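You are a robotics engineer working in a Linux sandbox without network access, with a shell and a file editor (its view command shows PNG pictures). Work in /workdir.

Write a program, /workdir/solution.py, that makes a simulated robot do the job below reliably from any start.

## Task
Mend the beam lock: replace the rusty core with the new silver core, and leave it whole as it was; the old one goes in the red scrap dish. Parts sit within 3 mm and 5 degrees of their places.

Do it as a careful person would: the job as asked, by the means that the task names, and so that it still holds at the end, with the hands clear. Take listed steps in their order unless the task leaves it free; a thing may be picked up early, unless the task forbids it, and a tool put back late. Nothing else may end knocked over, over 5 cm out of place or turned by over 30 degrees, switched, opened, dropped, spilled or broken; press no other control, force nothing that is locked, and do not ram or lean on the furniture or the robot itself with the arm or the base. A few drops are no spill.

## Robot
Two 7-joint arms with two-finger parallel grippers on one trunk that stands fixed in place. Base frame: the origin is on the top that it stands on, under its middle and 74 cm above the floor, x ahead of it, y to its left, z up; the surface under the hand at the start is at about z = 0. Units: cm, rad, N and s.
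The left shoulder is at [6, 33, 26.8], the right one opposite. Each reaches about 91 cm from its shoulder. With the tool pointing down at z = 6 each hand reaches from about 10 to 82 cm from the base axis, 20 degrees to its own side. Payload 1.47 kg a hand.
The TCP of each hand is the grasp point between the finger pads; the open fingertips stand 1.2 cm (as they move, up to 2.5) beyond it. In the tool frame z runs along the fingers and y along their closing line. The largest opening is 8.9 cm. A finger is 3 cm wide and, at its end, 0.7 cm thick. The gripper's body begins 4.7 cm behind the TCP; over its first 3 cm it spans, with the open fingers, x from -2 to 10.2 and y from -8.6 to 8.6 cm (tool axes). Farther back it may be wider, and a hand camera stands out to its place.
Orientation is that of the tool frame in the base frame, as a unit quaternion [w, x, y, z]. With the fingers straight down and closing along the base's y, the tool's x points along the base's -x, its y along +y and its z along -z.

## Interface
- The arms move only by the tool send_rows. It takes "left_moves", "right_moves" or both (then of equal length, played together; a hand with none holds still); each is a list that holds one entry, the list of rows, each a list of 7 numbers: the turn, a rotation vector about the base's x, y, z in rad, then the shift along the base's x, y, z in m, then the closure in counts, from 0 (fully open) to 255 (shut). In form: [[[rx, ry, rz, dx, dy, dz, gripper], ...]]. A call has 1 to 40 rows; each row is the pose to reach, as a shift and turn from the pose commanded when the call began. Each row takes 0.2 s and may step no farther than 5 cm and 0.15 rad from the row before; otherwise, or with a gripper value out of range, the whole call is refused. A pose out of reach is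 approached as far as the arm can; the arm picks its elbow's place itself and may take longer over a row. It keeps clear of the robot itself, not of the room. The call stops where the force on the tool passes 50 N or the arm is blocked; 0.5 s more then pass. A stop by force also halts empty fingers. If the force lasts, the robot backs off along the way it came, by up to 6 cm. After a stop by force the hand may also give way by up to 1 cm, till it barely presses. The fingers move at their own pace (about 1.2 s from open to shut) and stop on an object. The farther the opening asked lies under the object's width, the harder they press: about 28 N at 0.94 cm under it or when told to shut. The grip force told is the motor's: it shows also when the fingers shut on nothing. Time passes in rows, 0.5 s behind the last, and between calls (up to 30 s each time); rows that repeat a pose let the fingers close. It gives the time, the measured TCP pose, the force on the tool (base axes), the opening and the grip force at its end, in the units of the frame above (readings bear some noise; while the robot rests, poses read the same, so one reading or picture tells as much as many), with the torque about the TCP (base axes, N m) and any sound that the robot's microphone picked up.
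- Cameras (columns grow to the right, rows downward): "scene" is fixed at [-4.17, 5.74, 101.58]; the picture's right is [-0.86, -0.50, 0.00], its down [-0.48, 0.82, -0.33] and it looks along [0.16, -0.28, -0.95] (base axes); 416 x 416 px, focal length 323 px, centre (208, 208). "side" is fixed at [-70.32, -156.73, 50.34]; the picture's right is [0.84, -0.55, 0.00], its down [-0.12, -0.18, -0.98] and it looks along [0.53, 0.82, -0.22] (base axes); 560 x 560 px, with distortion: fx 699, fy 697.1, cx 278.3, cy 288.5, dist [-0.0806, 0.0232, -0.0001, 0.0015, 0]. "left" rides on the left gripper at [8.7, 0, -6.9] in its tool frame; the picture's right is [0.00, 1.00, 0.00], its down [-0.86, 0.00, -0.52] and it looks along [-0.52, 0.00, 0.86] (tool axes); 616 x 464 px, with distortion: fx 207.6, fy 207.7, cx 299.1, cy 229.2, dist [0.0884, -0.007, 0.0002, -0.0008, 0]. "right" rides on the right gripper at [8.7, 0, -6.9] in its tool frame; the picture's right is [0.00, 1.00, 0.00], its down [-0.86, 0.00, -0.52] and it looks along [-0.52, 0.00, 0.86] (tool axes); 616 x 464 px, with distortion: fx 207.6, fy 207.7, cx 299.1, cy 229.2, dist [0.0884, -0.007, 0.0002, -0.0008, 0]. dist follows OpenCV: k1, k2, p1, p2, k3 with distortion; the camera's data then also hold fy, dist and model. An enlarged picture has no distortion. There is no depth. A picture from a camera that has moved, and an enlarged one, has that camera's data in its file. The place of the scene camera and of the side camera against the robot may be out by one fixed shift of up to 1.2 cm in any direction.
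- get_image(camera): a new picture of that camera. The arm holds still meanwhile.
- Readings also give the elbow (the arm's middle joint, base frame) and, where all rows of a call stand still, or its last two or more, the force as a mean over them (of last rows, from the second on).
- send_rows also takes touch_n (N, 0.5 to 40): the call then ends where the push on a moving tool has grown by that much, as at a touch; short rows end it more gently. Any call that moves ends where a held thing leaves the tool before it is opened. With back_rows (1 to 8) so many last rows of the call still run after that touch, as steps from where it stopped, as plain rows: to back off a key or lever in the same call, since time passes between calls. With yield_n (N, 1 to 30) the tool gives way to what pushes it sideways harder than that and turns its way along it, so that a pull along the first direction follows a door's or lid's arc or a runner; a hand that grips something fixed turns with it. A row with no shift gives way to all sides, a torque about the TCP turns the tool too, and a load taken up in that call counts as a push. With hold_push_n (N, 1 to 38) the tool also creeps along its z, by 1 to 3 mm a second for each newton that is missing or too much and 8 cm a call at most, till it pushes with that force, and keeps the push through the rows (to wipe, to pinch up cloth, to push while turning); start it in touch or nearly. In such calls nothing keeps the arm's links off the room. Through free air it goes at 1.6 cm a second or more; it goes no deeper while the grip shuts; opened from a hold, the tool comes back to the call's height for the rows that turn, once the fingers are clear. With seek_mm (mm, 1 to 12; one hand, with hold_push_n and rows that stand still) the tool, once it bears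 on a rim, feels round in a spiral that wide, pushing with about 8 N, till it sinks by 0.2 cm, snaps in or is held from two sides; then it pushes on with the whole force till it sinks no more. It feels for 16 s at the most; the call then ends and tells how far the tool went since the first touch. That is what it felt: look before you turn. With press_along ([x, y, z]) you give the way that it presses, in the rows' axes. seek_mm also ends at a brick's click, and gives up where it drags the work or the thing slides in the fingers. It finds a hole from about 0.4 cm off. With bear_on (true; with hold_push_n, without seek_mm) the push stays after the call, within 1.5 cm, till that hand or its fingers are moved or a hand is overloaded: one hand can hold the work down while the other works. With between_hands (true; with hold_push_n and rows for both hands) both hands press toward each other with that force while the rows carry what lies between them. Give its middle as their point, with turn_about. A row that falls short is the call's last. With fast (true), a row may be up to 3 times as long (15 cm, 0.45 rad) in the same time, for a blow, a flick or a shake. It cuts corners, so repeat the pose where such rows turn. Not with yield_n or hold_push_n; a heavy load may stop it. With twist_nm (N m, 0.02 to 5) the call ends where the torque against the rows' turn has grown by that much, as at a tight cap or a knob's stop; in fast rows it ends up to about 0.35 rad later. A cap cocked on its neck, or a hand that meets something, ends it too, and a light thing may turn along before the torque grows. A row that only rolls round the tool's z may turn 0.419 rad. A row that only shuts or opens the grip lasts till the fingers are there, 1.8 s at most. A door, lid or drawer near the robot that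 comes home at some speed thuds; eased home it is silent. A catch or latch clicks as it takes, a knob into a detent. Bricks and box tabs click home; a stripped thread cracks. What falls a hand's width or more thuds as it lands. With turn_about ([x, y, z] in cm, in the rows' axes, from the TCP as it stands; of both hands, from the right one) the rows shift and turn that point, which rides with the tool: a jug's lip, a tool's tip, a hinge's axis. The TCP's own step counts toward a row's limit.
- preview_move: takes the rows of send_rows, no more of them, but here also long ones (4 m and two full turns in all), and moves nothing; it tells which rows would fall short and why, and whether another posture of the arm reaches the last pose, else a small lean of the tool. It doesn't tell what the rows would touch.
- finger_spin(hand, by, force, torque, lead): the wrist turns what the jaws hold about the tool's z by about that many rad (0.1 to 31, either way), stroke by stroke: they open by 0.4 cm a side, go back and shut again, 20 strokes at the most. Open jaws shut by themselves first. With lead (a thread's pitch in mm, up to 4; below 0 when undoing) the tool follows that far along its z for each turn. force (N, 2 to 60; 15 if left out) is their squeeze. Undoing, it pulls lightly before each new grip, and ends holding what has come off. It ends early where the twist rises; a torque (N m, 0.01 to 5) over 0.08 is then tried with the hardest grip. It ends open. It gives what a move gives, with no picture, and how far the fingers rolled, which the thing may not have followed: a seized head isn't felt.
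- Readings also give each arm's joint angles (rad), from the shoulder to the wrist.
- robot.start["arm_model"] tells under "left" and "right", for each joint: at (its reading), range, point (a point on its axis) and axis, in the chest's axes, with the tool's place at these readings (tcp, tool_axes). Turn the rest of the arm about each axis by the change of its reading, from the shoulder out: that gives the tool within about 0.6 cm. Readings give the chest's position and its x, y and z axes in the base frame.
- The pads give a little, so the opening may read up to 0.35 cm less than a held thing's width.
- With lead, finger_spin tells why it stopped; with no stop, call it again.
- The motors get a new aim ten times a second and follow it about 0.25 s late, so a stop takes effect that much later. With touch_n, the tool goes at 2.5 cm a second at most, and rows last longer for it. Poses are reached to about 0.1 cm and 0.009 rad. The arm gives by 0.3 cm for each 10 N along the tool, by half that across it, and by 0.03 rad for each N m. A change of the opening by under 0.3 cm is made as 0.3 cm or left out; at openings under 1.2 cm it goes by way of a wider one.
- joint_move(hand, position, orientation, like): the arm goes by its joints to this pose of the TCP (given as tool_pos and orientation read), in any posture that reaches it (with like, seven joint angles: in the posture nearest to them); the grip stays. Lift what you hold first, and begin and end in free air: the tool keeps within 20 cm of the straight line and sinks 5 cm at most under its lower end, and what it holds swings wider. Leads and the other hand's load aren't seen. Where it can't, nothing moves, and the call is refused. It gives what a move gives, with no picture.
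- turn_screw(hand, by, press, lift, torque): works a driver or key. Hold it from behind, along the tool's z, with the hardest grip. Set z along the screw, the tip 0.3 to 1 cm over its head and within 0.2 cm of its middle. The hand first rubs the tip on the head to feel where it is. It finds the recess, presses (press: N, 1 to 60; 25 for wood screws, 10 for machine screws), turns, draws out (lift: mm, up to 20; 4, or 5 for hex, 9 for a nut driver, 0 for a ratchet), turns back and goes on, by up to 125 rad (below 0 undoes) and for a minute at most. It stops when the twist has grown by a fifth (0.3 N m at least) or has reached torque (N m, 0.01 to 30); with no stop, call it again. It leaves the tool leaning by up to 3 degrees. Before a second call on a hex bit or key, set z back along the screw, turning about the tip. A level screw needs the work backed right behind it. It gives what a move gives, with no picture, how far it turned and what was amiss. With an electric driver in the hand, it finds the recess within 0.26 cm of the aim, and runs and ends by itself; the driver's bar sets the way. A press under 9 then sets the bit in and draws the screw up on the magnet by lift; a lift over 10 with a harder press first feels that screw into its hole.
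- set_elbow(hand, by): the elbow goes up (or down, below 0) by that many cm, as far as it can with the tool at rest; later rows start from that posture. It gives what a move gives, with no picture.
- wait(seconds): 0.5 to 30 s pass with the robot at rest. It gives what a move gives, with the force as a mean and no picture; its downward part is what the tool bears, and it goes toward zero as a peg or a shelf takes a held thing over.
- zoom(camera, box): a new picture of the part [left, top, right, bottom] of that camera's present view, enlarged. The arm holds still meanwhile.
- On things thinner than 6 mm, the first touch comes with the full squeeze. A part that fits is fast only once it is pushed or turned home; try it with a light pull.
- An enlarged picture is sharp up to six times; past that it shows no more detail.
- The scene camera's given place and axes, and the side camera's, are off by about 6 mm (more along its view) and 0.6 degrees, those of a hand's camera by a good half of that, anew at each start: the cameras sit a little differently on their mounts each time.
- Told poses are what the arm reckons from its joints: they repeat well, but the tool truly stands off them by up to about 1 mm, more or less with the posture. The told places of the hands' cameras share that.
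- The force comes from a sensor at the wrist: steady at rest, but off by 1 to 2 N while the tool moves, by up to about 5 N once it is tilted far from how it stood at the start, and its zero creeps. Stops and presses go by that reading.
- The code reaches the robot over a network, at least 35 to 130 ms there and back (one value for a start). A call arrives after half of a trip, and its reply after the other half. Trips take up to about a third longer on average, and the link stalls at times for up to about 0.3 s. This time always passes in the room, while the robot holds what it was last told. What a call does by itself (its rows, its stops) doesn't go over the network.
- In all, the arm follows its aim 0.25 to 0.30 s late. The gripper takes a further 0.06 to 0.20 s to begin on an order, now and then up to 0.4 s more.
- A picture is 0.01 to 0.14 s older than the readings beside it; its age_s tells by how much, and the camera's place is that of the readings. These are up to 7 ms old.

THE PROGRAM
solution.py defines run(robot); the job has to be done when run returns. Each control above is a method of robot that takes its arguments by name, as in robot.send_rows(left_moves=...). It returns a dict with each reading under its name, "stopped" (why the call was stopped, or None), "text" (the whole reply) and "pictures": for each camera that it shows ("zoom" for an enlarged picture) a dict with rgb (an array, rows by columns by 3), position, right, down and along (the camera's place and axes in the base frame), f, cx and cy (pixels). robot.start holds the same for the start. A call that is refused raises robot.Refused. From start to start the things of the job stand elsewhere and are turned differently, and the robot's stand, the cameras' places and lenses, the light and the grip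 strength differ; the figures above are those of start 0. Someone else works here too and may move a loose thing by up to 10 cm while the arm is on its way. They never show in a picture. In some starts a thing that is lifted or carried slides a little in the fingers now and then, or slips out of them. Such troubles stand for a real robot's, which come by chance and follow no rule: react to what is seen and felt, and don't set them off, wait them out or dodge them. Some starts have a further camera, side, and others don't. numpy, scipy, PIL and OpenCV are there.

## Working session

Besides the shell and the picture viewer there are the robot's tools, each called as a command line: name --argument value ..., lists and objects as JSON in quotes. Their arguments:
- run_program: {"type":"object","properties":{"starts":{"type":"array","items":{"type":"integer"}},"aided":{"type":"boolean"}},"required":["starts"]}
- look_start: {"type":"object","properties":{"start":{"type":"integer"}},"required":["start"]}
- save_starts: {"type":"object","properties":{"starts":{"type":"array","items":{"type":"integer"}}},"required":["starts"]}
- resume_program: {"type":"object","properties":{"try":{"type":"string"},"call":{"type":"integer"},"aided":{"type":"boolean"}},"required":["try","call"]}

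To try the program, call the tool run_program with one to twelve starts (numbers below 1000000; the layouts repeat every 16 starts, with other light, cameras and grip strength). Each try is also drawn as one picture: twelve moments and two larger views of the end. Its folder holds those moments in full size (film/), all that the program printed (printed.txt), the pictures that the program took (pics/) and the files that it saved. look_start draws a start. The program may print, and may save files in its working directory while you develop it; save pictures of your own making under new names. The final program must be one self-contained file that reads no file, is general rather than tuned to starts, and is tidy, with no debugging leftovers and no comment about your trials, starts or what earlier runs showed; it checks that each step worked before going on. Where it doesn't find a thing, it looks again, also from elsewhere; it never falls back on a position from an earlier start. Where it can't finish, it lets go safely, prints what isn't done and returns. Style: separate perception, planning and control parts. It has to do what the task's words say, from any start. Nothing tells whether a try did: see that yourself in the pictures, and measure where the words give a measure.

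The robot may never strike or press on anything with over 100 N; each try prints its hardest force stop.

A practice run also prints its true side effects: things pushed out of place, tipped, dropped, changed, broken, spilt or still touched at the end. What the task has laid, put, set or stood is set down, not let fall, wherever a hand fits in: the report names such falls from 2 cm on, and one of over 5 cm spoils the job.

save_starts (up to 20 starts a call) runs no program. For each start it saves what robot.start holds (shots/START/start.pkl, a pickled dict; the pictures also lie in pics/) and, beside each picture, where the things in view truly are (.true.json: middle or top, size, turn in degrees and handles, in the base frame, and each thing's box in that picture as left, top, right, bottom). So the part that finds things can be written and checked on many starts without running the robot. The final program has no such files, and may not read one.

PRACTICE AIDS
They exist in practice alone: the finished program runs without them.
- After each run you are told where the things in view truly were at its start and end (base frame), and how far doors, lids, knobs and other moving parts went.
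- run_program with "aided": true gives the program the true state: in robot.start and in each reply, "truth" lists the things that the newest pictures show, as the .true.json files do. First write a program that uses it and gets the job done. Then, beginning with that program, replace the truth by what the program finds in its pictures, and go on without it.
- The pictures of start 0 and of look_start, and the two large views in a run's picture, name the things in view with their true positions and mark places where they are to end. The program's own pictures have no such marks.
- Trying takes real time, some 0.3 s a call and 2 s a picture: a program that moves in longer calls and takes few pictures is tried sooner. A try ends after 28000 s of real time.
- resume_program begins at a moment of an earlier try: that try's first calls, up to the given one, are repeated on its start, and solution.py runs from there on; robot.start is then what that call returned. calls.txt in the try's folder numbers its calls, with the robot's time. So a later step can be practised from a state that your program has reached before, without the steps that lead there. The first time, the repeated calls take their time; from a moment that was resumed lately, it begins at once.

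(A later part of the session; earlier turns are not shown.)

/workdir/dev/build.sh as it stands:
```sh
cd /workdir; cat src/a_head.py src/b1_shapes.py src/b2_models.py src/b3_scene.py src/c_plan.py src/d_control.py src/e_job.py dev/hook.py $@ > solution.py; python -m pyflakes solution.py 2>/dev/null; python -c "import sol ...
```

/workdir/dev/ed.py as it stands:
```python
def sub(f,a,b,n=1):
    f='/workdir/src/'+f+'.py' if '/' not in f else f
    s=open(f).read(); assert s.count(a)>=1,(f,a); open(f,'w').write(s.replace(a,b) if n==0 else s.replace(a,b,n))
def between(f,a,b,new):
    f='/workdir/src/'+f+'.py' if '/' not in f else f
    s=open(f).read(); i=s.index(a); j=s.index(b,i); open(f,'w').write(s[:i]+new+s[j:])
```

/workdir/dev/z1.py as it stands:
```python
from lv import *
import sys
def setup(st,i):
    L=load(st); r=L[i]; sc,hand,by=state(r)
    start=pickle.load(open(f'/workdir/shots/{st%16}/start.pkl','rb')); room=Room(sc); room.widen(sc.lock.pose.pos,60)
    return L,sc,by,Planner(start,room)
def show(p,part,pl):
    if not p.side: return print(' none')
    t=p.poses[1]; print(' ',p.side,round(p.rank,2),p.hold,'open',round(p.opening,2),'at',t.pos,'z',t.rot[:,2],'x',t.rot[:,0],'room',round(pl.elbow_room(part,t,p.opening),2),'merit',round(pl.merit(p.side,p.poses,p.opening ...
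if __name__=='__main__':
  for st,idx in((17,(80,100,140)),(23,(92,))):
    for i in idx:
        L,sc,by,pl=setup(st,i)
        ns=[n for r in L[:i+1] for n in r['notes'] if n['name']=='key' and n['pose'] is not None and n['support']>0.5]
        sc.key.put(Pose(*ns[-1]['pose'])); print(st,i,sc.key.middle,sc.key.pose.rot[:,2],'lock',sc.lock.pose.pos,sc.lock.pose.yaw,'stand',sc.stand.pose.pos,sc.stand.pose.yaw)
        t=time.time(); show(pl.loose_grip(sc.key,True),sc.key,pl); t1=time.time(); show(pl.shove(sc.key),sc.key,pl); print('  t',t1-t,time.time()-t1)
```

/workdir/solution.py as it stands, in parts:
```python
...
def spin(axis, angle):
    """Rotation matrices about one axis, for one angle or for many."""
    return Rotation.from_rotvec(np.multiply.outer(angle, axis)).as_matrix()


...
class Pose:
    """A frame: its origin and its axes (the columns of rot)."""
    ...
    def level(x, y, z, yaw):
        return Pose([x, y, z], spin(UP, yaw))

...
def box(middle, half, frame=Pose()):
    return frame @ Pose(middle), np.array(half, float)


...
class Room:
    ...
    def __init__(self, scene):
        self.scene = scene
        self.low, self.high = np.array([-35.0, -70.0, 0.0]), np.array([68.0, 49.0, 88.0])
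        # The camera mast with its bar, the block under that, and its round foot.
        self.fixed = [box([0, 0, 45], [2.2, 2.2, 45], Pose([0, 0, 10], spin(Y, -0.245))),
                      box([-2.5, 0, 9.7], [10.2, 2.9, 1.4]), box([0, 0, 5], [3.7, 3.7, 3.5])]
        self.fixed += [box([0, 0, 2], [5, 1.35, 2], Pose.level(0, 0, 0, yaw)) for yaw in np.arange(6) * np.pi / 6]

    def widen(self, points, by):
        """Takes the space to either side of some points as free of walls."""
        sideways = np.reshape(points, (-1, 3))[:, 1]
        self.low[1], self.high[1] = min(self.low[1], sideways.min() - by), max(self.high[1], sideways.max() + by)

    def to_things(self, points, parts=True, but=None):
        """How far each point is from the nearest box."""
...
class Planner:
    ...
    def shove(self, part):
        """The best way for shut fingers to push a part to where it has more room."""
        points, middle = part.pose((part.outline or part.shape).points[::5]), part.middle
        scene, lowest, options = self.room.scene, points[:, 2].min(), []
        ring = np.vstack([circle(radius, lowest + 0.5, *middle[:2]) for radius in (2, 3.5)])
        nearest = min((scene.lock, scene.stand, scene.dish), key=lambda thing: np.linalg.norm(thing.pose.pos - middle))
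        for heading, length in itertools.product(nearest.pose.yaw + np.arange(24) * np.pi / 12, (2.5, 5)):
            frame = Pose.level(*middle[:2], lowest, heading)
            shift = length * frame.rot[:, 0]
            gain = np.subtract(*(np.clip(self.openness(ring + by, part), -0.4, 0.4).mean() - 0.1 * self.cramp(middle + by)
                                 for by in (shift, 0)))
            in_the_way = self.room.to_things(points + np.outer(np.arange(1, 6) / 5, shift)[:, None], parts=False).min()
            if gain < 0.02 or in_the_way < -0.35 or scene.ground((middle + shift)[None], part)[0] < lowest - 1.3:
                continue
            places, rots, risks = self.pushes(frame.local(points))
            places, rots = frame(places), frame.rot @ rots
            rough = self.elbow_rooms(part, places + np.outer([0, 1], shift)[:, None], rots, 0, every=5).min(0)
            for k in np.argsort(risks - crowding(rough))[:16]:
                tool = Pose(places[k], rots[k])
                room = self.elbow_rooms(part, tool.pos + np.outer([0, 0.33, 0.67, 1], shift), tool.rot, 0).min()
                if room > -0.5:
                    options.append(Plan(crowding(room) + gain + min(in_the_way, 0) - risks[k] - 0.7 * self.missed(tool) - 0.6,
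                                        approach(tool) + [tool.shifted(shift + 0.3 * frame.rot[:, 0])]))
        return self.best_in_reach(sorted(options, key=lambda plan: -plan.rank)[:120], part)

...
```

resume_program --try "051_start23" --call 680 --aided true

```text
start 23: the program ran to its end; ended at 1129 s after 105 calls; force stops 0; side effects: none; picture: runs/053_start23/film.png
truly, at the start (base frame, cm): carrier beam middle [23.0, -14.8, 4.2], turned -90.0 degrees; new silver core middle [19.4, 20.5, 1.8], turned -18.0 degrees; retaining plate middle [23.0, -14.8, 8.1], turned -90.0 degrees; ring pin middle [25.8, -14.8, 8.5], turned -90.0 degrees; blue key middle [23.0, -14.8, 8.8], turned -90.0 degrees; rusty core middle [23.0, -14.8, 6.9], turned -90.0 degrees; scrap dish top [17.1, -46.2, 0.4], turned -80.0 degrees; beam lock leaflet middle [45.7, -17.7, 13.3], turned -94.0 degrees; green t-shirt middle [31.3, -74.7, 4.1], its own corners (two of the hem, then the upper outer ends) [[44.4, -74.8, 0.3], [29.7, -77.1, 0.2], [41.0, -64.2, 0.1], [39.8, -81.4, 0.1]], the middle of its top edge [18.3, -72.1, 0.8], 13% lying open; red scrap dish middle [17.1, -46.2, 1.5], turned -80.0 degrees
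truly, at the end (base frame, cm): carrier beam middle [23.0, -14.8, 4.2], turned -90.0 degrees; new silver core middle [23.0, -14.8, 6.9], turned 89.0 degrees; retaining plate middle [23.0, -14.8, 8.1], turned -90.0 degrees; ring pin middle [25.8, -14.8, 8.5], turned -90.0 degrees; blue key middle [6.3, 0.2, 0.3], turned 173.0 degrees; rusty core middle [17.1, -46.1, 2.0], turned 97.0 degrees; scrap dish top [17.1, -46.2, 0.4], turned -80.0 degrees; beam lock leaflet middle [45.7, -17.7, 13.3], turned -94.0 degrees
['stopped', 'text', 't', 'chest position', 'chest axes', '6.07 times; it has an f, cx and cy of its own', 'truth', 'pictures', 'arm_model']
(['fit the key', 'take the hands away'], Failure('no hand gets at the key'))
  TROUBLE the left arm finds no way to [7. 3. 3.]
  TROUBLE the left arm finds no way to [ 8. -1.  3.]
  TROUBLE the right arm finds no way to [ 8. -1.  3.]
  TROUBLE the right arm finds no way to [7. 3. 3.]
  TROUBLE the left arm finds no way to [ 8. -1.  3.]
  TROUBLE the right arm finds no way to [ 8. -1.  3.]
  TROUBLE the left arm finds no way to [7. 3. 3.]
  TROUBLE the right arm finds no way to [ 7. -1.  3.]
  TROUBLE the left arm finds no way to [ 7. -1.  3.]
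  TROUBLE no hand gets at the key
  TROUBLE no hand gets at the key
  TROUBLE no hand gets at the key
  TROUBLE no hand gets at  cpu 157
```

```bash
cd /workdir; grep -v "discover" runs/053_start23/log.txt | cut -c1-170 | head -24; grep preview runs/053_start23/replies.txt | head -5 | cut -c1-600; ls runs/053_start23
```

```text
fit the key
   by joints left None [ 1.39 -0.42  0.02  2.52  0.01  1.05 -0.17] [ 1.48 -0.48  0.1   2.4   0.05  1.22  1.55] 0.81
   no posture 0.55
  TROUBLE the left arm finds no way to [7. 3. 3.]
   by joints left None [ 1.42 -0.48  0.14  2.4   0.07  1.22  1.52] [-0.27  0.78  1.39  2.48 -0.02  0.81 -1.88] 0.67
   by joints left None [-0.28  0.79  1.4   2.48 -0.04  0.81 -1.87] [ 0.81  0.15  0.33  2.42  0.8   1.08 -2.51] 0.67
   by joints left None [ 0.77  0.15  0.36  2.42  0.8   1.08 -2.51] [-0.06  0.37  1.2   2.45  0.52  0.91 -2.3 ] 0.67
   by joints left None [-0.07  0.38  1.22  2.46  0.5   0.9  -2.29] [ 1.49  0.16 -0.37  2.41  0.88  1.15 -2.57] 0.67
   by joints left None [ 1.42  0.15 -0.29  2.42  0.87  1.14 -2.56] [ 2.11  0.28 -1.01  2.39  1.    1.29 -2.65] 0.67
  TROUBLE the left arm finds no way to [ 8. -1.  3.]
   by joints right None [ 2.25  0.4  -2.31  1.75  0.07  1.55  1.77] [ 1.83  0.04 -0.77  2.56  0.73  1.19 -2.66] 0.67
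   by joints right None [ 1.92  0.04 -0.86  2.56  0.73  1.19 -2.66] [ 2.61 -0.91 -1.64  2.6  -0.26  0.96 -1.84] 0.67
   by joints right None [ 2.62 -0.92 -1.64  2.6  -0.27  0.97 -1.83] [ 1.2   0.03 -0.14  2.56  0.71  1.18 -2.65] 0.67
   by joints right None [ 1.25  0.03 -0.19  2.56  0.71  1.18 -2.64] [ 0.63  0.03  0.43  2.56  0.7   1.17 -2.64] 0.67
   jm None [ 0.33 -0.   -0.32  0.   -0.01 -0.01  0.01]
   jm None [ 0.59  0.   -0.59 -0.    0.01  0.   -0.01]
   by joints right None [ 1.23  0.01 -0.19  2.56  0.71  1.15 -2.64] [-0.51  0.69  1.52  2.61 -0.01  0.94 -2.05] 0.67
   jm None [ 0.32  0.   -0.32 -0.01 -0.    0.01  0.  ]
  TROUBLE the right arm finds no way to [ 8. -1.  3.]
   no posture 0.38
  TROUBLE the right arm finds no way to [7. 3. 3.]
   no posture 0.28
  TROUBLE the left arm finds no way to [ 8. -1.  3.]
   no posture 0.28
7 preview_move t=None every row is in reach=
12 preview_move t=None left hand would fall short=row 2 (row 2: the arm would meet the robot's body; short by 4.2 cm and 0.0 rad; no clear posture reaches the last pose from here)
19 preview_move t=None left hand would fall short=row 2, 3 (row 2: the arm would meet the robot's body; short by 2.7 cm and 0.0 rad; no clear posture reaches the last pose from here; it does with the tool turned by [0.14, -0.175, -0.14] rad about the base axes)
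27 preview_move t=None left hand would fall short=row 2, 3 (row 2: the arm would meet the robot's body; short by 2.7 cm and 0.0 rad; no clear posture reaches the last pose from here; it does with the tool turned by [0.14, -0.175, -0.14] rad about the base axes)
32 preview_move t=None left hand would fall short=row 2, 3 (row 2: the arm would meet the robot's body; short by 2.7 cm and 0.0 rad; no clear posture reaches the last pose from here; it does with the tool turned by [0.14, -0.175, -0.14] rad about the base axes)
calls.txt
film
film.png
log.pkl
log.txt
pics
printed.txt
replies.txt
solution.py
```

```bash
cd /workdir/dev; python - <<'E'
from ed import *
between('c_plan','        # The camera mast with its bar','\n    def widen(','''        # The camera mast with its bar, and its round foot with the margin that the robot keeps from it.
        self.fixed = [box([0, 0, 45], [2.2, 2.2, 45], Pose([0, 0, 10], spin(Y, -0.245))), box([-2.5, 0, 8.5], [10.2, 3, 2.8])]
        self.fixed += [box([0, 0, 3], [6.2, 1.7, 3], Pose.level(0, 0, 0, yaw)) for yaw in np.arange(6) * np.pi / 6]
''')
sub('c_plan','''            in_the_way = self.room.to_things(points + np.outer(np.arange(1, 6) / 5, shift)[:, None], parts=False).min()
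''','''            gaps = self.room.to_things(points + np.outer(np.arange(6) / 5, shift)[:, None], parts=False).min(1)
            in_the_way = gaps.min() - min(gaps[0], 0)
''')
E
python z1.py | head -3; cd ..; sh dev/build.sh; tail -5 solution.py
```

```text
    print(''.join(l for l in open('log.txt') if 'TROUBLE' in l)[:600],'cpu',round(time.process_time()))
_run=run
def run(robot):
    try: _run(Spy(robot))
    finally: finish()Traceback (most recent call last):
  File "/workdir/dev/z1.py", line 13, in <module>
    L,sc,by,pl=setup(st,i)
               ~~~~~^^^^^^
  File "/workdir/dev/z1.py", line 4, in setup
    L=load(st); r=L[i]; sc,hand,by=state(r)
                  ~^^^
IndexError: list index out of range
```

run_program --starts '[315,316,317,318,319,320,321,322]'

```text
start 315: the program ran to its end; ended at 854 s after 601 calls; force stops 0; side effects: none; picture: runs/054_start315/film.png
truly, at the start (base frame, cm): carrier beam middle [20.9, -23.7, 4.2], turned -85.0 degrees; new silver core middle [24.2, 7.9, 1.8], turned -86.0 degrees; retaining plate middle [20.9, -23.7, 8.1], turned -85.0 degrees; ring pin middle [23.7, -23.4, 8.5], turned -85.0 degrees; blue key middle [20.9, -23.7, 8.8], turned -85.0 degrees; rusty core middle [20.9, -23.7, 6.9], turned -85.0 degrees; scrap dish top [12.8, -56.4, 0.4], turned -119.0 degrees; beam lock leaflet middle [45.8, -27.0, 13.3], turned -78.0 degrees; core stand middle [20.7, 8.7, 1.2], turned -97.0 degrees; red scrap dish middle [12.8, -56.4, 1.5], turned -119.0 degrees
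truly, at the end (base frame, cm): carrier beam middle [20.9, -23.6, 4.2], turned -85.0 degrees; new silver core middle [20.9, -23.6, 6.9], turned -85.0 degrees; retaining plate middle [20.9, -23.6, 8.1], turned -85.0 degrees; ring pin middle [23.7, -23.3, 8.5], turned -85.0 degrees; blue key middle [20.9, -23.7, 8.8], turned -85.0 degrees; rusty core middle [12.7, -56.4, 2.0], turned 157.0 degrees; scrap dish top [12.8, -56.4, 0.4], turned -119.0 degrees; beam lock leaflet middle [45.8, -27.0, 13.3], turned -78.0 degrees
The new core is in the lock, the lock is whole again, and the rusty core is in the scrap dish.
 cpu 101

start 316: the program ran to its end; ended at 735 s after 583 calls; force stops 0; side effects: none; picture: runs/054_start316/film.png
truly, at the start (base frame, cm): carrier beam middle [21.7, -24.9, 4.2], turned -80.0 degrees; new silver core middle [26.1, 8.6, 0.9], turned -84.0 degrees; retaining plate middle [21.7, -24.9, 8.1], turned -80.0 degrees; ring pin middle [24.5, -24.4, 8.5], turned -80.0 degrees; blue key middle [21.7, -24.9, 8.8], turned -80.0 degrees; rusty core middle [21.7, -24.9, 6.9], turned -80.0 degrees; scrap dish top [15.0, -55.3, 0.4], turned -66.0 degrees; beam lock leaflet middle [44.9, -29.6, 13.3], turned -98.0 degrees; core stand middle [17.0, 5.9, 1.2], turned -105.0 degrees; red scrap dish middle [15.0, -55.3, 1.5], turned -66.0 degrees
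truly, at the end (base frame, cm): carrier beam middle [21.7, -24.9, 4.2], turned -80.0 degrees; new silver core middle [21.7, -24.9, 6.9], turned 100.0 degrees; retaining plate middle [21.7, -24.9, 8.1], turned -80.0 degrees; ring pin middle [24.5, -24.4, 8.5], turned -80.0 degrees; blue key middle [21.7, -24.8, 8.8], turned -80.0 degrees; rusty core middle [15.1, -55.2, 2.0], turned 124.0 degrees; scrap dish top [15.0, -55.3, 0.4], turned -66.0 degrees; beam lock leaflet middle [44.9, -29.6, 13.3], turned -98.0 degrees
The new core is in the lock, the lock is whole again, and the rusty core is in the scrap dish.
 cpu 67

start 317: the program ran to its end; ended at 1118 s after 770 calls; force stops 0; side effects: none; picture: runs/054_start317/film.png
truly, at the start (base frame, cm): carrier beam middle [20.1, 17.5, 4.2], turned -96.0 degrees; new silver core middle [21.8, 56.3, 0.9], turned 111.0 degrees; retaining plate middle [20.1, 17.5, 8.1], turned -96.0 degrees; ring pin middle [22.9, 17.2, 8.5], turned -96.0 degrees; blue key middle [20.1, 17.5, 8.8], turned -96.0 degrees; rusty core middle [20.1, 17.5, 6.9], turned -96.0 degrees; scrap dish top [20.2, -13.5, 0.4], turned -63.0 degrees; beam lock leaflet middle [43.3, 11.1, 13.3], turned -102.0 degrees; red scrap dish middle [20.2, -13.5, 1.5], turned -63.0 degrees; core stand middle [17.6, 48.9, 1.2], turned -100.0 degrees
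truly, at the end (base frame, cm): carrier beam middle [20.1, 17.5, 4.2], turned -96.0 degrees; new silver core middle [20.1, 17.5, 6.9], turned -96.0 degrees; retaining plate middle [20.1, 17.5, 8.1], turned -96.0 degrees; ring pin middle [22.9, 17.2, 8.5], turned -96.0 degrees; blue key middle [20.1, 17.4, 8.8], turned -95.0 degrees; rusty core middle [20.0, -13.5, 2.0], turned 21.0 degrees; scrap dish top [20.2, -13.5, 0.4], turned -63.0 degrees; beam lock leaflet middle [43.3, 11.1, 13.3], turned -102.0 degrees; green t-shirt middle [31.3, -44.7, 4.1], its own corners (two of the hem, then the upper outer ends) [[44.4, -44.8, 0.3], [29.7, -47.1, 0.2], [41.0, -34.2, 0.2], [39.8, -51.4, 0.1]], the middle of its top edge [18.3, -42.1, 0.8], 13% lying open
The new core is in the lock, the lock is whole again, and the rusty core is in the scrap dish.
  TROUBLE the plate left the fingers
  TROUBLE the fingers missed the plate
 cpu 192

start 318: the program ran to its end; ended at 732 s after 546 calls; force stops 0; side effects: none; picture: runs/054_start318/film.png
truly, at the start (base frame, cm): carrier beam middle [15.6, -3.8, 4.2], turned -88.0 degrees; new silver core middle [21.1, 35.0, 0.8], turned -98.0 degrees; retaining plate middle [15.6, -3.8, 8.1], turned -88.0 degrees; ring pin middle [18.4, -3.7, 8.5], turned -88.0 degrees; blue key middle [15.6, -3.8, 8.8], turned -88.0 degrees; rusty core middle [15.6, -3.8, 6.9], turned -88.0 degrees; scrap dish top [20.8, -34.8, 0.4], turned -97.0 degrees; beam lock leaflet middle [39.9, 0.4, 13.3], turned -81.0 degrees; red scrap dish middle [20.8, -34.8, 1.5], turned -97.0 degrees
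truly, at the end (base frame, cm): carrier beam middle [15.6, -3.8, 4.2], turned -88.0 degrees; new silver core middle [15.6, -3.8, 6.9], turned -88.0 degrees; retaining plate middle [15.6, -3.8, 8.1], turned -87.0 degrees; ring pin middle [18.4, -3.7, 8.5], turned -88.0 degrees; blue key middle [15.6, -3.7, 8.8], turned -89.0 degrees; rusty core middle [20.9, -34.8, 2.0], turned -4.0 degrees; scrap dish top [20.8, -34.8, 0.4], turned -97.0 degrees
The new core is in the lock, the lock is whole again, and the rusty core is in the scrap dish.
 cpu 83

start 319: the program ran to its end; ended at 947 s after 636 calls; force stops 0; side effects: none; picture: runs/054_start319/film.png
truly, at the start (base frame, cm): carrier beam middle [18.4, 6.0, 4.2], turned -77.0 degrees; new silver core middle [19.2, 43.4, 1.8], turned -32.0 degrees; retaining plate middle [18.4, 6.0, 8.1], turned -77.0 degrees; ring pin middle [21.1, 6.6, 8.5], turned -77.0 degrees; blue key middle [18.4, 6.0, 8.8], turned -77.0 degrees; beam lock leaflet middle [43.7, 10.8, 13.3], turned -103.0 degrees; core stand middle [18.7, 37.2, 1.2], turned -82.0 degrees; red scrap dish middle [20.5, -27.7, 1.5], turned -71.0 degrees
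truly, at the end (base frame, cm): carrier beam middle [18.3, 6.0, 4.2], turned -77.0 degrees; new silver core middle [18.3, 6.0, 6.9], turned 103.0 degrees; retaining plate middle [18.3, 6.0, 8.1], turned -77.0 degrees; ring pin middle [21.1, 6.7, 8.5], turned -77.0 degrees; blue key middle [18.3, 6.0, 8.8], turned 102.0 degrees; rusty core middle [20.4, -27.7, 2.0], turned 32.0 degrees; scrap dish top [20.5, -27.7, 0.4], turned -71.0 degrees; beam lock leaflet middle [43.7, 10.8, 13.3], turned -103.0 degrees
truly, parts that move: brown carton back bottom flap turns from 90 (shut) to 0 (open) degrees: 0 at the start, 0 to 0 on the way, 0 at the end; brown carton right bottom flap turns from 90 (shut) to 0 (open) degrees: -0 at the start, -0 to -0 on the way, -0 at the end; brown carton front bottom flap turns from 90 (shut) to 0 (open) degrees: 0 at the start, 0 to 0 on the way, 0 at the end; brown carton left bottom flap turns from 90 (shut) to 0 (open) degrees: 0 at the start, 0 to 0 on the way, 0 at the end
The new core is in the lock, the lock is whole again, and the rusty core is in the scrap dish.
 cpu 163

start 320: the program ran to its end; ended at 782 s after 576 calls; force stops 0; side effects: none; picture: runs/054_start320/film.png
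truly, at the start (base frame, cm): carrier beam middle [23.3, -23.7, 4.2], turned -94.0 degrees; new silver core middle [19.4, 15.8, 0.9], turned 140.0 degrees; retaining plate middle [23.3, -23.7, 8.1], turned -94.0 degrees; ring pin middle [26.1, -23.8, 8.5], turned -94.0 degrees; blue key middle [23.3, -23.7, 8.8], turned -94.0 degrees; rusty core middle [23.3, -23.7, 6.9], turned -94.0 degrees; scrap dish top [15.0, -55.0, 0.4], turned -97.0 degrees; beam lock leaflet middle [45.4, -29.0, 13.3], turned -102.0 degrees; red scrap dish middle [15.0, -55.0, 1.5], turned -97.0 degrees; core stand middle [19.2, 6.6, 1.2], turned -100.0 degrees; green t-shirt middle [31.3, -84.7, 4.1], its own corners (two of the hem, then the upper outer ends) [[44.4, -84.8, 0.3], [29.7, -87.1, 0.2], [41.0, -74.2, 0.1], [39.8, -91.4, 0.1]], the middle of its top edge [18.3, -82.1, 0.8], 13% lying open
truly, at the end (base frame, cm): carrier beam middle [23.3, -23.7, 4.2], turned -94.0 degrees; new silver core middle [23.3, -23.7, 6.9], turned 86.0 degrees; retaining plate middle [23.3, -23.7, 8.1], turned -94.0 degrees; ring pin middle [26.1, -23.8, 8.5], turned -94.0 degrees; blue key middle [23.3, -23.6, 8.8], turned -95.0 degrees; scrap dish top [15.0, -55.0, 0.4], turned -97.0 degrees; beam lock leaflet middle [45.4, -29.0, 13.3], turned -102.0 degrees
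The new core is in the lock, the lock is whole again, and the rusty core is in the scrap dish.
 cpu 103

start 321: the program ran to its end; ended at 786 s after 584 calls; force stops 0; side effects: none; picture: runs/054_start321/film.png
truly, at the start (base frame, cm): carrier beam middle [20.5, 17.7, 4.2], turned -96.0 degrees; new silver core middle [25.8, 54.3, 0.9], turned -13.0 degrees; retaining plate middle [20.5, 17.7, 8.1], turned -96.0 degrees; ring pin middle [23.3, 17.4, 8.5], turned -96.0 degrees; blue key middle [20.5, 17.7, 8.8], turned -96.0 degrees; rusty core middle [20.5, 17.7, 6.9], turned -96.0 degrees; scrap dish top [12.8, -15.2, 0.4], turned -87.0 degrees; beam lock leaflet middle [41.9, 21.6, 13.3], turned -83.0 degrees; core stand middle [19.8, 46.5, 1.2], turned -88.0 degrees; red scrap dish middle [12.8, -15.2, 1.5], turned -87.0 degrees
truly, at the end (base frame, cm): carrier beam middle [20.5, 17.7, 4.2], turned -96.0 degrees; new silver core middle [20.5, 17.7, 6.9], turned 85.0 degrees; retaining plate middle [20.5, 17.7, 8.1], turned -96.0 degrees; ring pin middle [23.3, 17.4, 8.5], turned -96.0 degrees; blue key middle [20.5, 17.6, 8.8], turned -96.0 degrees; rusty core middle [12.8, -15.2, 2.0], turned 87.0 degrees; scrap dish top [12.8, -15.2, 0.4], turned -87.0 degrees; beam lock leaflet middle [41.9, 21.6, 13.3], turned -83.0 degrees; green t-shirt middle [31.3, -44.7, 4.1], its own corners (two of the hem, then the upper outer ends) [[44.4, -44.8, 0.3], [29.7, -47.1, 0.2], [40.9, -34.2, 0.1], [39.8, -51.4, 0.1]], the middle of its top edge [18.2, -42.1, 0.8], 13% lying open
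The new core is in the lock, the lock is whole again, and the rusty core is in the scrap dish.
  TROUBLE the new core is not where it was
 cpu 96

start 322: the program ran to its end; ended at 752 s after 563 calls; force stops 0; side effects: none; picture: runs/054_start322/film.png
truly, at the start (base frame, cm): carrier beam middle [21.2, -21.9, 4.2], turned -89.0 degrees; new silver core middle [20.0, 16.1, 0.8], turned 22.0 degrees; retaining plate middle [21.2, -21.9, 8.1], turned -89.0 degrees; ring pin middle [24.0, -21.8, 8.5], turned -89.0 degrees; blue key middle [21.2, -21.9, 8.8], turned -89.0 degrees; scrap dish top [18.3, -55.3, 0.4], turned -96.0 degrees; beam lock leaflet middle [44.5, -24.3, 13.3], turned -94.0 degrees; red scrap dish middle [18.3, -55.3, 1.5], turned -96.0 degrees; core stand middle [18.6, 7.4, 1.2], turned -81.0 degrees
truly, at the end (base frame, cm): carrier beam middle [21.2, -21.8, 4.2], turned -89.0 degrees; new silver core middle [21.2, -21.8, 6.9], turned 91.0 degrees; retaining plate middle [21.2, -21.8, 8.1], turned -90.0 degrees; ring pin middle [24.0, -21.8, 8.5], turned -91.0 degrees; blue key middle [21.2, -21.8, 8.8], turned -90.0 degrees; rusty core middle [18.4, -55.3, 2.0], turned 175.0 degrees; scrap dish top [18.3, -55.3, 0.4], turned -96.0 degrees; beam lock leaflet middle [44.5, -24.3, 13.3], turned -94.0 degrees
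The new core is in the lock, the lock is whole again, and the rusty core is in the scrap dish.
 cpu 73
```

```bash
cd /workdir; sed -n '/put the rusty/,/fit the new/p' runs/054_start320/log.txt | cut -c1-120; grep -v "discover\|by joints" runs/054_start317/log.txt | sed -n '/left the fingers/,/fit the ring/p' | cut -c1-150 | head -60
```

```text
put the rusty core in the scrap dish
   by joints right None [ 2.24  0.41 -2.31  1.75  0.07  1.55  2.09] [ 1.97  1.11 -2.16  2.7  -2.29 -1.38  2.4 ] 0.82
   [38] locate r beam lock 0.74 
   closing [0.01 0.03 0.01] None
   width 1.48
  pulled rusty core right [ 0.1  1.2 -0.6] pop
   [39] locate r scrap dish 0.84 
   STOP 230 send_rows stopped in row 21 (right hand): the force on the tool changed by as much as was asked; the command
  set down rusty core [0.01 0.02 0.02]
   [41] discover 0.65  r rusty core 0.33 
   [41] discover 0.65  r rusty core 0.31 
   [42] discover 0.64  r rusty core 0.34 
   [42] discover 0.95  r rusty core 0.81 
   [43] resolve r rusty core 0.74 
   [44] resolve r rusty core 0.74 
   [45] locate r scrap dish 0.81 
fit the new core
  TROUBLE the plate left the fingers
   letters 0.0
   letters 0.0
   letters 0.2
   letters 0.23
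   letters 0.0
   letters 0.13
   [72] resolve r plate 0.38 
   [73] resolve r plate 0.38 
   change [27.12  6.06  1.  ] 12.49 0.28
   change [24.9  13.46  4.8 ] 6.84 0.19
   change [ 30.77 -41.03   0.6 ] 0.92 0.02
   change [23.24 -8.31  0.94] 0.61 0.03
   letters 0.04
   letters 0.02
   letters 0.0
   letters 0.03
   letters 0.0
   letters 0.02
   letters 0.0
   letters 0.07
   letters 0.0
   letters 0.0
   letters 0.0
   letters 0.0
   letters 0.0
   letters 0.01
   letters 0.0
   letters 0.0
   letters 0.0
   letters 0.0
   letters 0.0
   letters 0.0
   jm None [ 0.34 -0.   -0.34 -0.    0.01  0.   -0.01]
   [86] resolve r plate 0.57 
   [87] resolve r plate 0.57 
   letters 0.0
   jm None [-0.38  0.    0.38 -0.    0.01  0.   -0.01]
   [88] locate l plate 0.65 
  pick left -0.17 [ 0.01 -2.61] skew -1.0 lean -1.0 1.8 Hold.BODY
   STOP 508 send_rows stopped in row 10 (left hand): the force on the tool changed by as much as was asked; the commanded pose now lies on the row's l
   closing [0.06 0.03 0.64] stopped in row 10 (left hand): the force on the tool changed by as much as was asked; the commanded pose now lies on the r
   [89] locate l plate 0.88 
  TROUBLE the fingers missed the plate
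   [90] locate l plate 0.7 
  pick left -0.52 [-0.01 -0.04] skew 0.2 lean -1.0 9.47 Hold.BODY
   closing [-0.06 -0.03  0.01] None
   width 8.36
  bare 0.0 91
   STOP 527 send_rows stopped in row 17 (left hand): the force on the tool changed by as much as was asked; the commanded pose now lies on the row's l
  set down plate [-0.08 -0.06  0.41]
   letters 0.0
   letters 0.0
   letters 0.0
   letters 0.0
   letters 0.0
   letters 0.0
   [94] locate l plate 0.89 
  pick left 0.79 [2.84 2.21] skew -0.0 lean -1.0 4.4 Hold.END
   closing [0.   0.03 0.01] None
```

View /workdir/runs/054_start320/film.png

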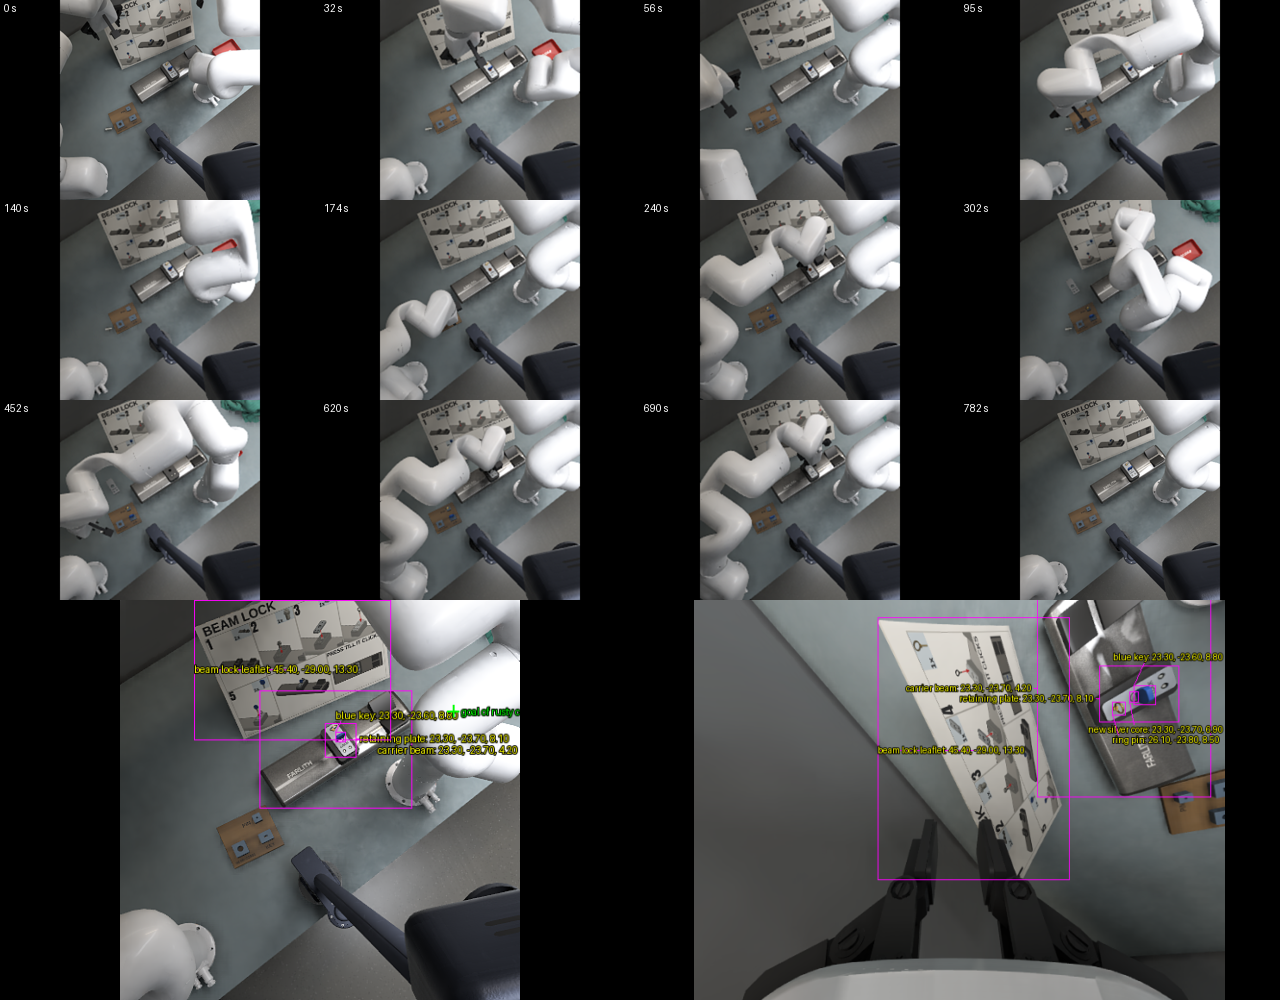

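```bash
cd /workdir; cat runs/0[34]*/log.txt runs/054*/log.txt 2>/dev/null | grep TROUBLE | sed 's/\[.*//' | sort | uniq -c | sort -rn | head -40; grep -l "twisted" runs/*/log.txt | tail
```

```text
     42   TROUBLE the key isn't seen
     28   TROUBLE the ring pin left the fingers
     23   TROUBLE the ring pin isn't seen
     23   TROUBLE the new core left the fingers
     19   TROUBLE the plate left the fingers
     16   TROUBLE the left arm can't get out of the way
     15   TROUBLE the ring pin doesn't find its hole
     15   TROUBLE no hand reaches the key
     13   TROUBLE the plate isn't seen
     13   TROUBLE the new core is not where it was
     12   TROUBLE no hand gets at the rusty core
     11   TROUBLE the fingers missed the rusty core
     10   TROUBLE the new core isn't seen
     10   TROUBLE no hand gets at the ring pin
      9   TROUBLE the rusty core left the fingers
      8   TROUBLE the key left the fingers
      7   TROUBLE the fingers missed the new core
      6   TROUBLE the plate isn't seen in the right hand
      5   TROUBLE no hand gets at the plate
      4   TROUBLE the left arm met something at 
      4   TROUBLE the fingers missed the ring pin
      4   TROUBLE no hand gets at the new core
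      3   TROUBLE the scrap dish isn't seen
      3   TROUBLE the right arm finds no way to 
      3   TROUBLE the key isn't seen where it was set down
      2   TROUBLE the ring pin is not where it was
      2   TROUBLE the plate is not where it was
      2   TROUBLE the left arm finds no way to 
      2   TROUBLE the fingers missed the plate
      1   TROUBLE the plate isn't home
      1   TROUBLE the plate doesn't find its hole
      1   TROUBLE the key is not where it was
      1   TROUBLE the key doesn't find its hole
      1   TROUBLE the fingers missed the key
```

run_program --starts '[323,324,325,326,327,328,329,330]'

```text
start 323: the program ran to its end; ended at 953 s after 693 calls; force stops 0; side effects: none; picture: runs/055_start323/film.png
truly, at the start (base frame, cm): carrier beam middle [23.5, -13.8, 4.2], turned -81.0 degrees; new silver core middle [26.5, 28.1, 0.9], turned -83.0 degrees; retaining plate middle [23.5, -13.8, 8.1], turned -81.0 degrees; ring pin middle [26.3, -13.4, 8.5], turned -81.0 degrees; blue key middle [23.5, -13.8, 8.8], turned -81.0 degrees; scrap dish top [17.3, -47.2, 0.4], turned -112.0 degrees; beam lock leaflet middle [43.8, -11.5, 13.3], turned -88.0 degrees; green t-shirt middle [31.3, -74.7, 4.1], its own corners (two of the hem, then the upper outer ends) [[44.4, -74.8, 0.3], [29.7, -77.1, 0.2], [40.9, -64.2, 0.1], [39.8, -81.4, 0.1]], the middle of its top edge [18.2, -72.1, 0.8], 13% lying open; red scrap dish middle [17.3, -47.2, 1.5], turned -112.0 degrees; core stand middle [20.5, 18.2, 1.2], turned -114.0 degrees
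truly, at the end (base frame, cm): carrier beam middle [23.5, -13.7, 4.2], turned -81.0 degrees; new silver core middle [23.5, -13.7, 6.9], turned -82.0 degrees; retaining plate middle [23.5, -13.7, 8.1], turned -82.0 degrees; ring pin middle [26.2, -13.3, 8.5], turned -81.0 degrees; blue key middle [23.5, -13.8, 8.8], turned 99.0 degrees; rusty core middle [17.3, -47.5, 2.0], turned 166.0 degrees; scrap dish top [17.3, -47.2, 0.4], turned -112.0 degrees; beam lock leaflet middle [43.8, -11.5, 13.3], turned -88.0 degrees
The new core is in the lock, the lock is whole again, and the rusty core is in the scrap dish.
  TROUBLE the key left the fingers
  TROUBLE the key is not where it was
 cpu 131

start 324: the program ran to its end; ended at 783 s after 572 calls; force stops 0; side effects: none; picture: runs/055_start324/film.png
truly, at the start (base frame, cm): carrier beam middle [13.6, -2.7, 4.2], turned -84.0 degrees; new silver core middle [24.5, 26.8, 1.8], turned -15.0 degrees; retaining plate middle [13.6, -2.7, 8.1], turned -84.0 degrees; blue key middle [13.6, -2.7, 8.8], turned -84.0 degrees; scrap dish top [18.8, -36.3, 0.4], turned -77.0 degrees; beam lock leaflet middle [43.6, -1.8, 13.3], turned -75.0 degrees; core stand middle [20.9, 28.7, 1.2], turned -95.0 degrees
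truly, at the end (base frame, cm): carrier beam middle [13.6, -2.7, 4.2], turned -84.0 degrees; new silver core middle [13.6, -2.7, 6.9], turned -84.0 degrees; retaining plate middle [13.6, -2.7, 8.1], turned -84.0 degrees; ring pin middle [16.4, -2.4, 8.5], turned -84.0 degrees; blue key middle [13.6, -2.7, 8.8], turned -85.0 degrees; scrap dish top [18.8, -36.3, 0.4], turned -77.0 degrees
The new core is in the lock, the lock is whole again, and the rusty core is in the scrap dish.
 cpu 87

start 325: the program ran to its end; ended at 780 s after 593 calls; force stops 0; side effects: none; picture: runs/055_start325/film.png
truly, at the start (base frame, cm): carrier beam middle [20.7, 15.1, 4.2], turned -97.0 degrees; new silver core middle [24.1, 49.7, 0.8], turned 11.0 degrees; retaining plate middle [20.7, 15.1, 8.1], turned -97.0 degrees; ring pin middle [23.5, 14.7, 8.5], turned -97.0 degrees; blue key middle [20.7, 15.1, 8.8], turned -97.0 degrees; rusty core middle [20.7, 15.1, 6.9], turned -97.0 degrees; scrap dish top [21.5, -17.4, 0.4], turned -59.0 degrees; beam lock leaflet middle [44.9, 20.6, 13.3], turned -91.0 degrees; core stand middle [17.6, 49.3, 1.2], turned -95.0 degrees; red scrap dish middle [21.5, -17.4, 1.5], turned -59.0 degrees
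truly, at the end (base frame, cm): carrier beam middle [20.7, 15.1, 4.2], turned -97.0 degrees; new silver core middle [20.7, 15.1, 6.9], turned 82.0 degrees; retaining plate middle [20.7, 15.1, 8.1], turned -97.0 degrees; ring pin middle [23.5, 14.7, 8.5], turned -97.0 degrees; blue key middle [20.7, 15.1, 8.8], turned -97.0 degrees; rusty core middle [21.5, -17.6, 2.0], turned -156.0 degrees; scrap dish top [21.5, -17.4, 0.4], turned -59.0 degrees; beam lock leaflet middle [44.9, 20.6, 13.3], turned -91.0 degrees; green t-shirt middle [31.3, -44.7, 4.1], its own corners (two of the hem, then the upper outer ends) [[44.4, -44.8, 0.3], [29.7, -47.1, 0.2], [40.9, -34.2, 0.1], [39.8, -51.4, 0.1]], the middle of its top edge [18.2, -42.1, 0.8], 13% lying open
The new core is in the lock, the lock is whole again, and the rusty core is in the scrap dish.
  TROUBLE the plate left the fingers
 cpu 94

start 326: the program ran to its end; ended at 717 s after 534 calls; force stops 0; side effects: none; picture: runs/055_start326/film.png
truly, at the start (base frame, cm): carrier beam middle [14.5, -4.4, 4.2], turned -96.0 degrees; new silver core middle [28.3, 28.3, 0.8], turned -41.0 degrees; retaining plate middle [14.5, -4.4, 8.1], turned -96.0 degrees; ring pin middle [17.3, -4.7, 8.5], turned -96.0 degrees; blue key middle [14.5, -4.4, 8.8], turned -96.0 degrees; scrap dish top [18.4, -35.0, 0.4], turned -100.0 degrees; beam lock leaflet middle [42.6, -7.1, 13.3], turned -93.0 degrees
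truly, at the end (base frame, cm): carrier beam middle [14.5, -4.4, 4.2], turned -96.0 degrees; new silver core middle [14.5, -4.4, 6.9], turned 84.0 degrees; retaining plate middle [14.5, -4.4, 8.1], turned -95.0 degrees; ring pin middle [17.3, -4.7, 8.5], turned -96.0 degrees; blue key middle [14.5, -4.4, 8.8], turned -97.0 degrees; rusty core middle [19.8, -33.3, 2.0], turned 164.0 degrees; scrap dish top [18.4, -35.0, 0.4], turned -100.0 degrees; beam lock leaflet middle [42.6, -7.1, 13.3], turned -93.0 degrees
The new core is in the lock, the lock is whole again, and the rusty core is in the scrap dish.
 cpu 80

start 327: the program ran to its end; ended at 735 s after 560 calls; force stops 0; side effects: none; picture: runs/055_start327/film.png
truly, at the start (base frame, cm): carrier beam middle [23.0, -14.8, 4.2], turned -90.0 degrees; new silver core middle [19.4, 20.5, 1.8], turned -18.0 degrees; retaining plate middle [23.0, -14.8, 8.1], turned -90.0 degrees; ring pin middle [25.8, -14.8, 8.5], turned -90.0 degrees; blue key middle [23.0, -14.8, 8.8], turned -90.0 degrees; rusty core middle [23.0, -14.8, 6.9], turned -90.0 degrees; scrap dish top [17.1, -46.2, 0.4], turned -80.0 degrees; beam lock leaflet middle [45.7, -17.7, 13.3], turned -94.0 degrees; green t-shirt middle [31.3, -74.7, 4.1], its own corners (two of the hem, then the upper outer ends) [[44.4, -74.8, 0.3], [29.7, -77.1, 0.2], [40.9, -64.2, 0.1], [39.8, -81.4, 0.1]], the middle of its top edge [18.2, -72.1, 0.8], 13% lying open; red scrap dish middle [17.1, -46.2, 1.5], turned -80.0 degrees; core stand middle [17.3, 14.6, 1.2], turned -86.0 degrees
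truly, at the end (base frame, cm): carrier beam middle [22.9, -14.7, 4.2], turned -90.0 degrees; new silver core middle [22.9, -14.7, 6.9], turned -93.0 degrees; retaining plate middle [22.9, -14.7, 8.1], turned -91.0 degrees; ring pin middle [25.7, -14.7, 8.5], turned -91.0 degrees; blue key middle [22.9, -14.7, 8.8], turned -90.0 degrees; rusty core middle [17.1, -46.1, 2.0], turned 99.0 degrees; scrap dish top [17.1, -46.2, 0.4], turned -80.0 degrees; beam lock leaflet middle [45.7, -17.7, 13.3], turned -94.0 degrees
The new core is in the lock, the lock is whole again, and the rusty core is in the scrap dish.
 cpu 85

start 328: the program ran to its end; ended at 872 s after 641 calls; force stops 0; side effects: none; picture: runs/055_start328/film.png
truly, at the start (base frame, cm): carrier beam middle [24.5, -13.6, 4.2], turned -88.0 degrees; new silver core middle [26.2, 21.5, 0.9], turned 129.0 degrees; retaining plate middle [24.5, -13.6, 8.1], turned -88.0 degrees; ring pin middle [27.3, -13.5, 8.5], turned -88.0 degrees; blue key middle [24.5, -13.6, 8.8], turned -88.0 degrees; scrap dish top [20.0, -44.1, 0.4], turned -98.0 degrees; beam lock leaflet middle [45.5, -9.2, 13.3], turned -88.0 degrees; red scrap dish middle [20.0, -44.1, 1.5], turned -98.0 degrees; green t-shirt middle [31.3, -74.7, 4.1], its own corners (two of the hem, then the upper outer ends) [[44.4, -74.8, 0.3], [29.7, -77.1, 0.2], [40.9, -64.2, 0.1], [39.8, -81.4, 0.1]], the middle of its top edge [18.2, -72.1, 0.8], 13% lying open; core stand middle [20.5, 16.1, 1.2], turned -77.0 degrees
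truly, at the end (base frame, cm): carrier beam middle [23.6, -13.5, 4.2], turned -85.0 degrees; new silver core middle [23.6, -13.5, 6.9], turned -84.0 degrees; retaining plate middle [23.6, -13.5, 8.1], turned -85.0 degrees; ring pin middle [26.4, -13.2, 8.5], turned -86.0 degrees; blue key middle [23.6, -13.4, 8.8], turned -85.0 degrees; rusty core middle [19.9, -44.1, 2.0], turned 174.0 degrees; scrap dish top [20.0, -44.1, 0.4], turned -98.0 degrees; beam lock leaflet middle [45.7, -9.3, 13.3], turned -89.0 degrees
The new core is in the lock, the lock is whole again, and the rusty core is in the scrap dish.
  TROUBLE the plate left the fingers
  TROUBLE the ring pin left the fingers
 cpu 112

start 329: the program ran to its end; ended at 917 s after 679 calls; force stops 0; side effects: none; picture: runs/055_start329/film.png
truly, at the start (base frame, cm): carrier beam middle [16.5, -4.7, 4.2], turned -90.0 degrees; new silver core middle [18.1, 36.3, 0.9], turned -94.0 degrees; retaining plate middle [16.5, -4.7, 8.1], turned -90.0 degrees; ring pin middle [19.3, -4.7, 8.5], turned -90.0 degrees; blue key middle [16.5, -4.7, 8.8], turned -90.0 degrees; rusty core middle [16.5, -4.7, 6.9], turned -90.0 degrees; scrap dish top [20.6, -33.5, 0.4], turned -96.0 degrees; beam lock leaflet middle [41.4, 1.0, 13.3], turned -91.0 degrees; core stand middle [20.4, 26.1, 1.2], turned -70.0 degrees; red scrap dish middle [20.6, -33.5, 1.5], turned -96.0 degrees
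truly, at the end (base frame, cm): carrier beam middle [16.5, -4.6, 4.2], turned -90.0 degrees; new silver core middle [16.5, -4.6, 6.9], turned 91.0 degrees; retaining plate middle [16.5, -4.6, 8.1], turned -90.0 degrees; ring pin middle [19.3, -4.6, 8.5], turned -89.0 degrees; blue key middle [16.5, -4.6, 8.8], turned -89.0 degrees; rusty core middle [20.5, -33.6, 2.0], turned -6.0 degrees; scrap dish top [20.6, -33.5, 0.4], turned -96.0 degrees
The new core is in the lock, the lock is whole again, and the rusty core is in the scrap dish.
  TROUBLE the left arm finds no way to [ 20. -34.  17.]
  TROUBLE the plate left the fingers
  TROUBLE the plate left the fingers
 cpu 133

start 330: the program ran to its end; ended at 765 s after 586 calls; force stops 0; side effects: none; picture: runs/055_start330/film.png
truly, at the start (base frame, cm): carrier beam middle [22.2, 16.9, 4.2], turned -95.0 degrees; new silver core middle [18.6, 56.1, 0.8], turned 100.0 degrees; retaining plate middle [22.2, 16.9, 8.1], turned -95.0 degrees; ring pin middle [25.0, 16.7, 8.5], turned -95.0 degrees; blue key middle [22.2, 16.9, 8.8], turned -95.0 degrees; rusty core middle [22.2, 16.9, 6.9], turned -95.0 degrees; scrap dish top [13.2, -16.5, 0.4], turned -75.0 degrees; beam lock leaflet middle [43.7, 11.4, 13.3], turned -96.0 degrees; core stand middle [19.3, 48.6, 1.2], turned -83.0 degrees; red scrap dish middle [13.2, -16.5, 1.5], turned -75.0 degrees
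truly, at the end (base frame, cm): carrier beam middle [22.2, 16.9, 4.2], turned -95.0 degrees; new silver core middle [22.2, 16.9, 6.9], turned 85.0 degrees; retaining plate middle [22.2, 16.9, 8.1], turned -95.0 degrees; ring pin middle [25.0, 16.7, 8.5], turned -95.0 degrees; blue key middle [22.2, 16.9, 8.8], turned -95.0 degrees; rusty core middle [13.8, -14.3, 2.0], turned -80.0 degrees; scrap dish top [13.2, -16.5, 0.4], turned -75.0 degrees; beam lock leaflet middle [43.7, 11.4, 13.3], turned -96.0 degrees; green t-shirt middle [31.3, -44.7, 4.1], its own corners (two of the hem, then the upper outer ends) [[44.4, -44.8, 0.3], [29.7, -47.1, 0.2], [41.0, -34.2, 0.1], [39.8, -51.4, 0.1]], the middle of its top edge [18.3, -42.1, 0.8], 13% lying open
The new core is in the lock, the lock is whole again, and the rusty core is in the scrap dish.
  TROUBLE the plate left the fingers
 cpu 84
```

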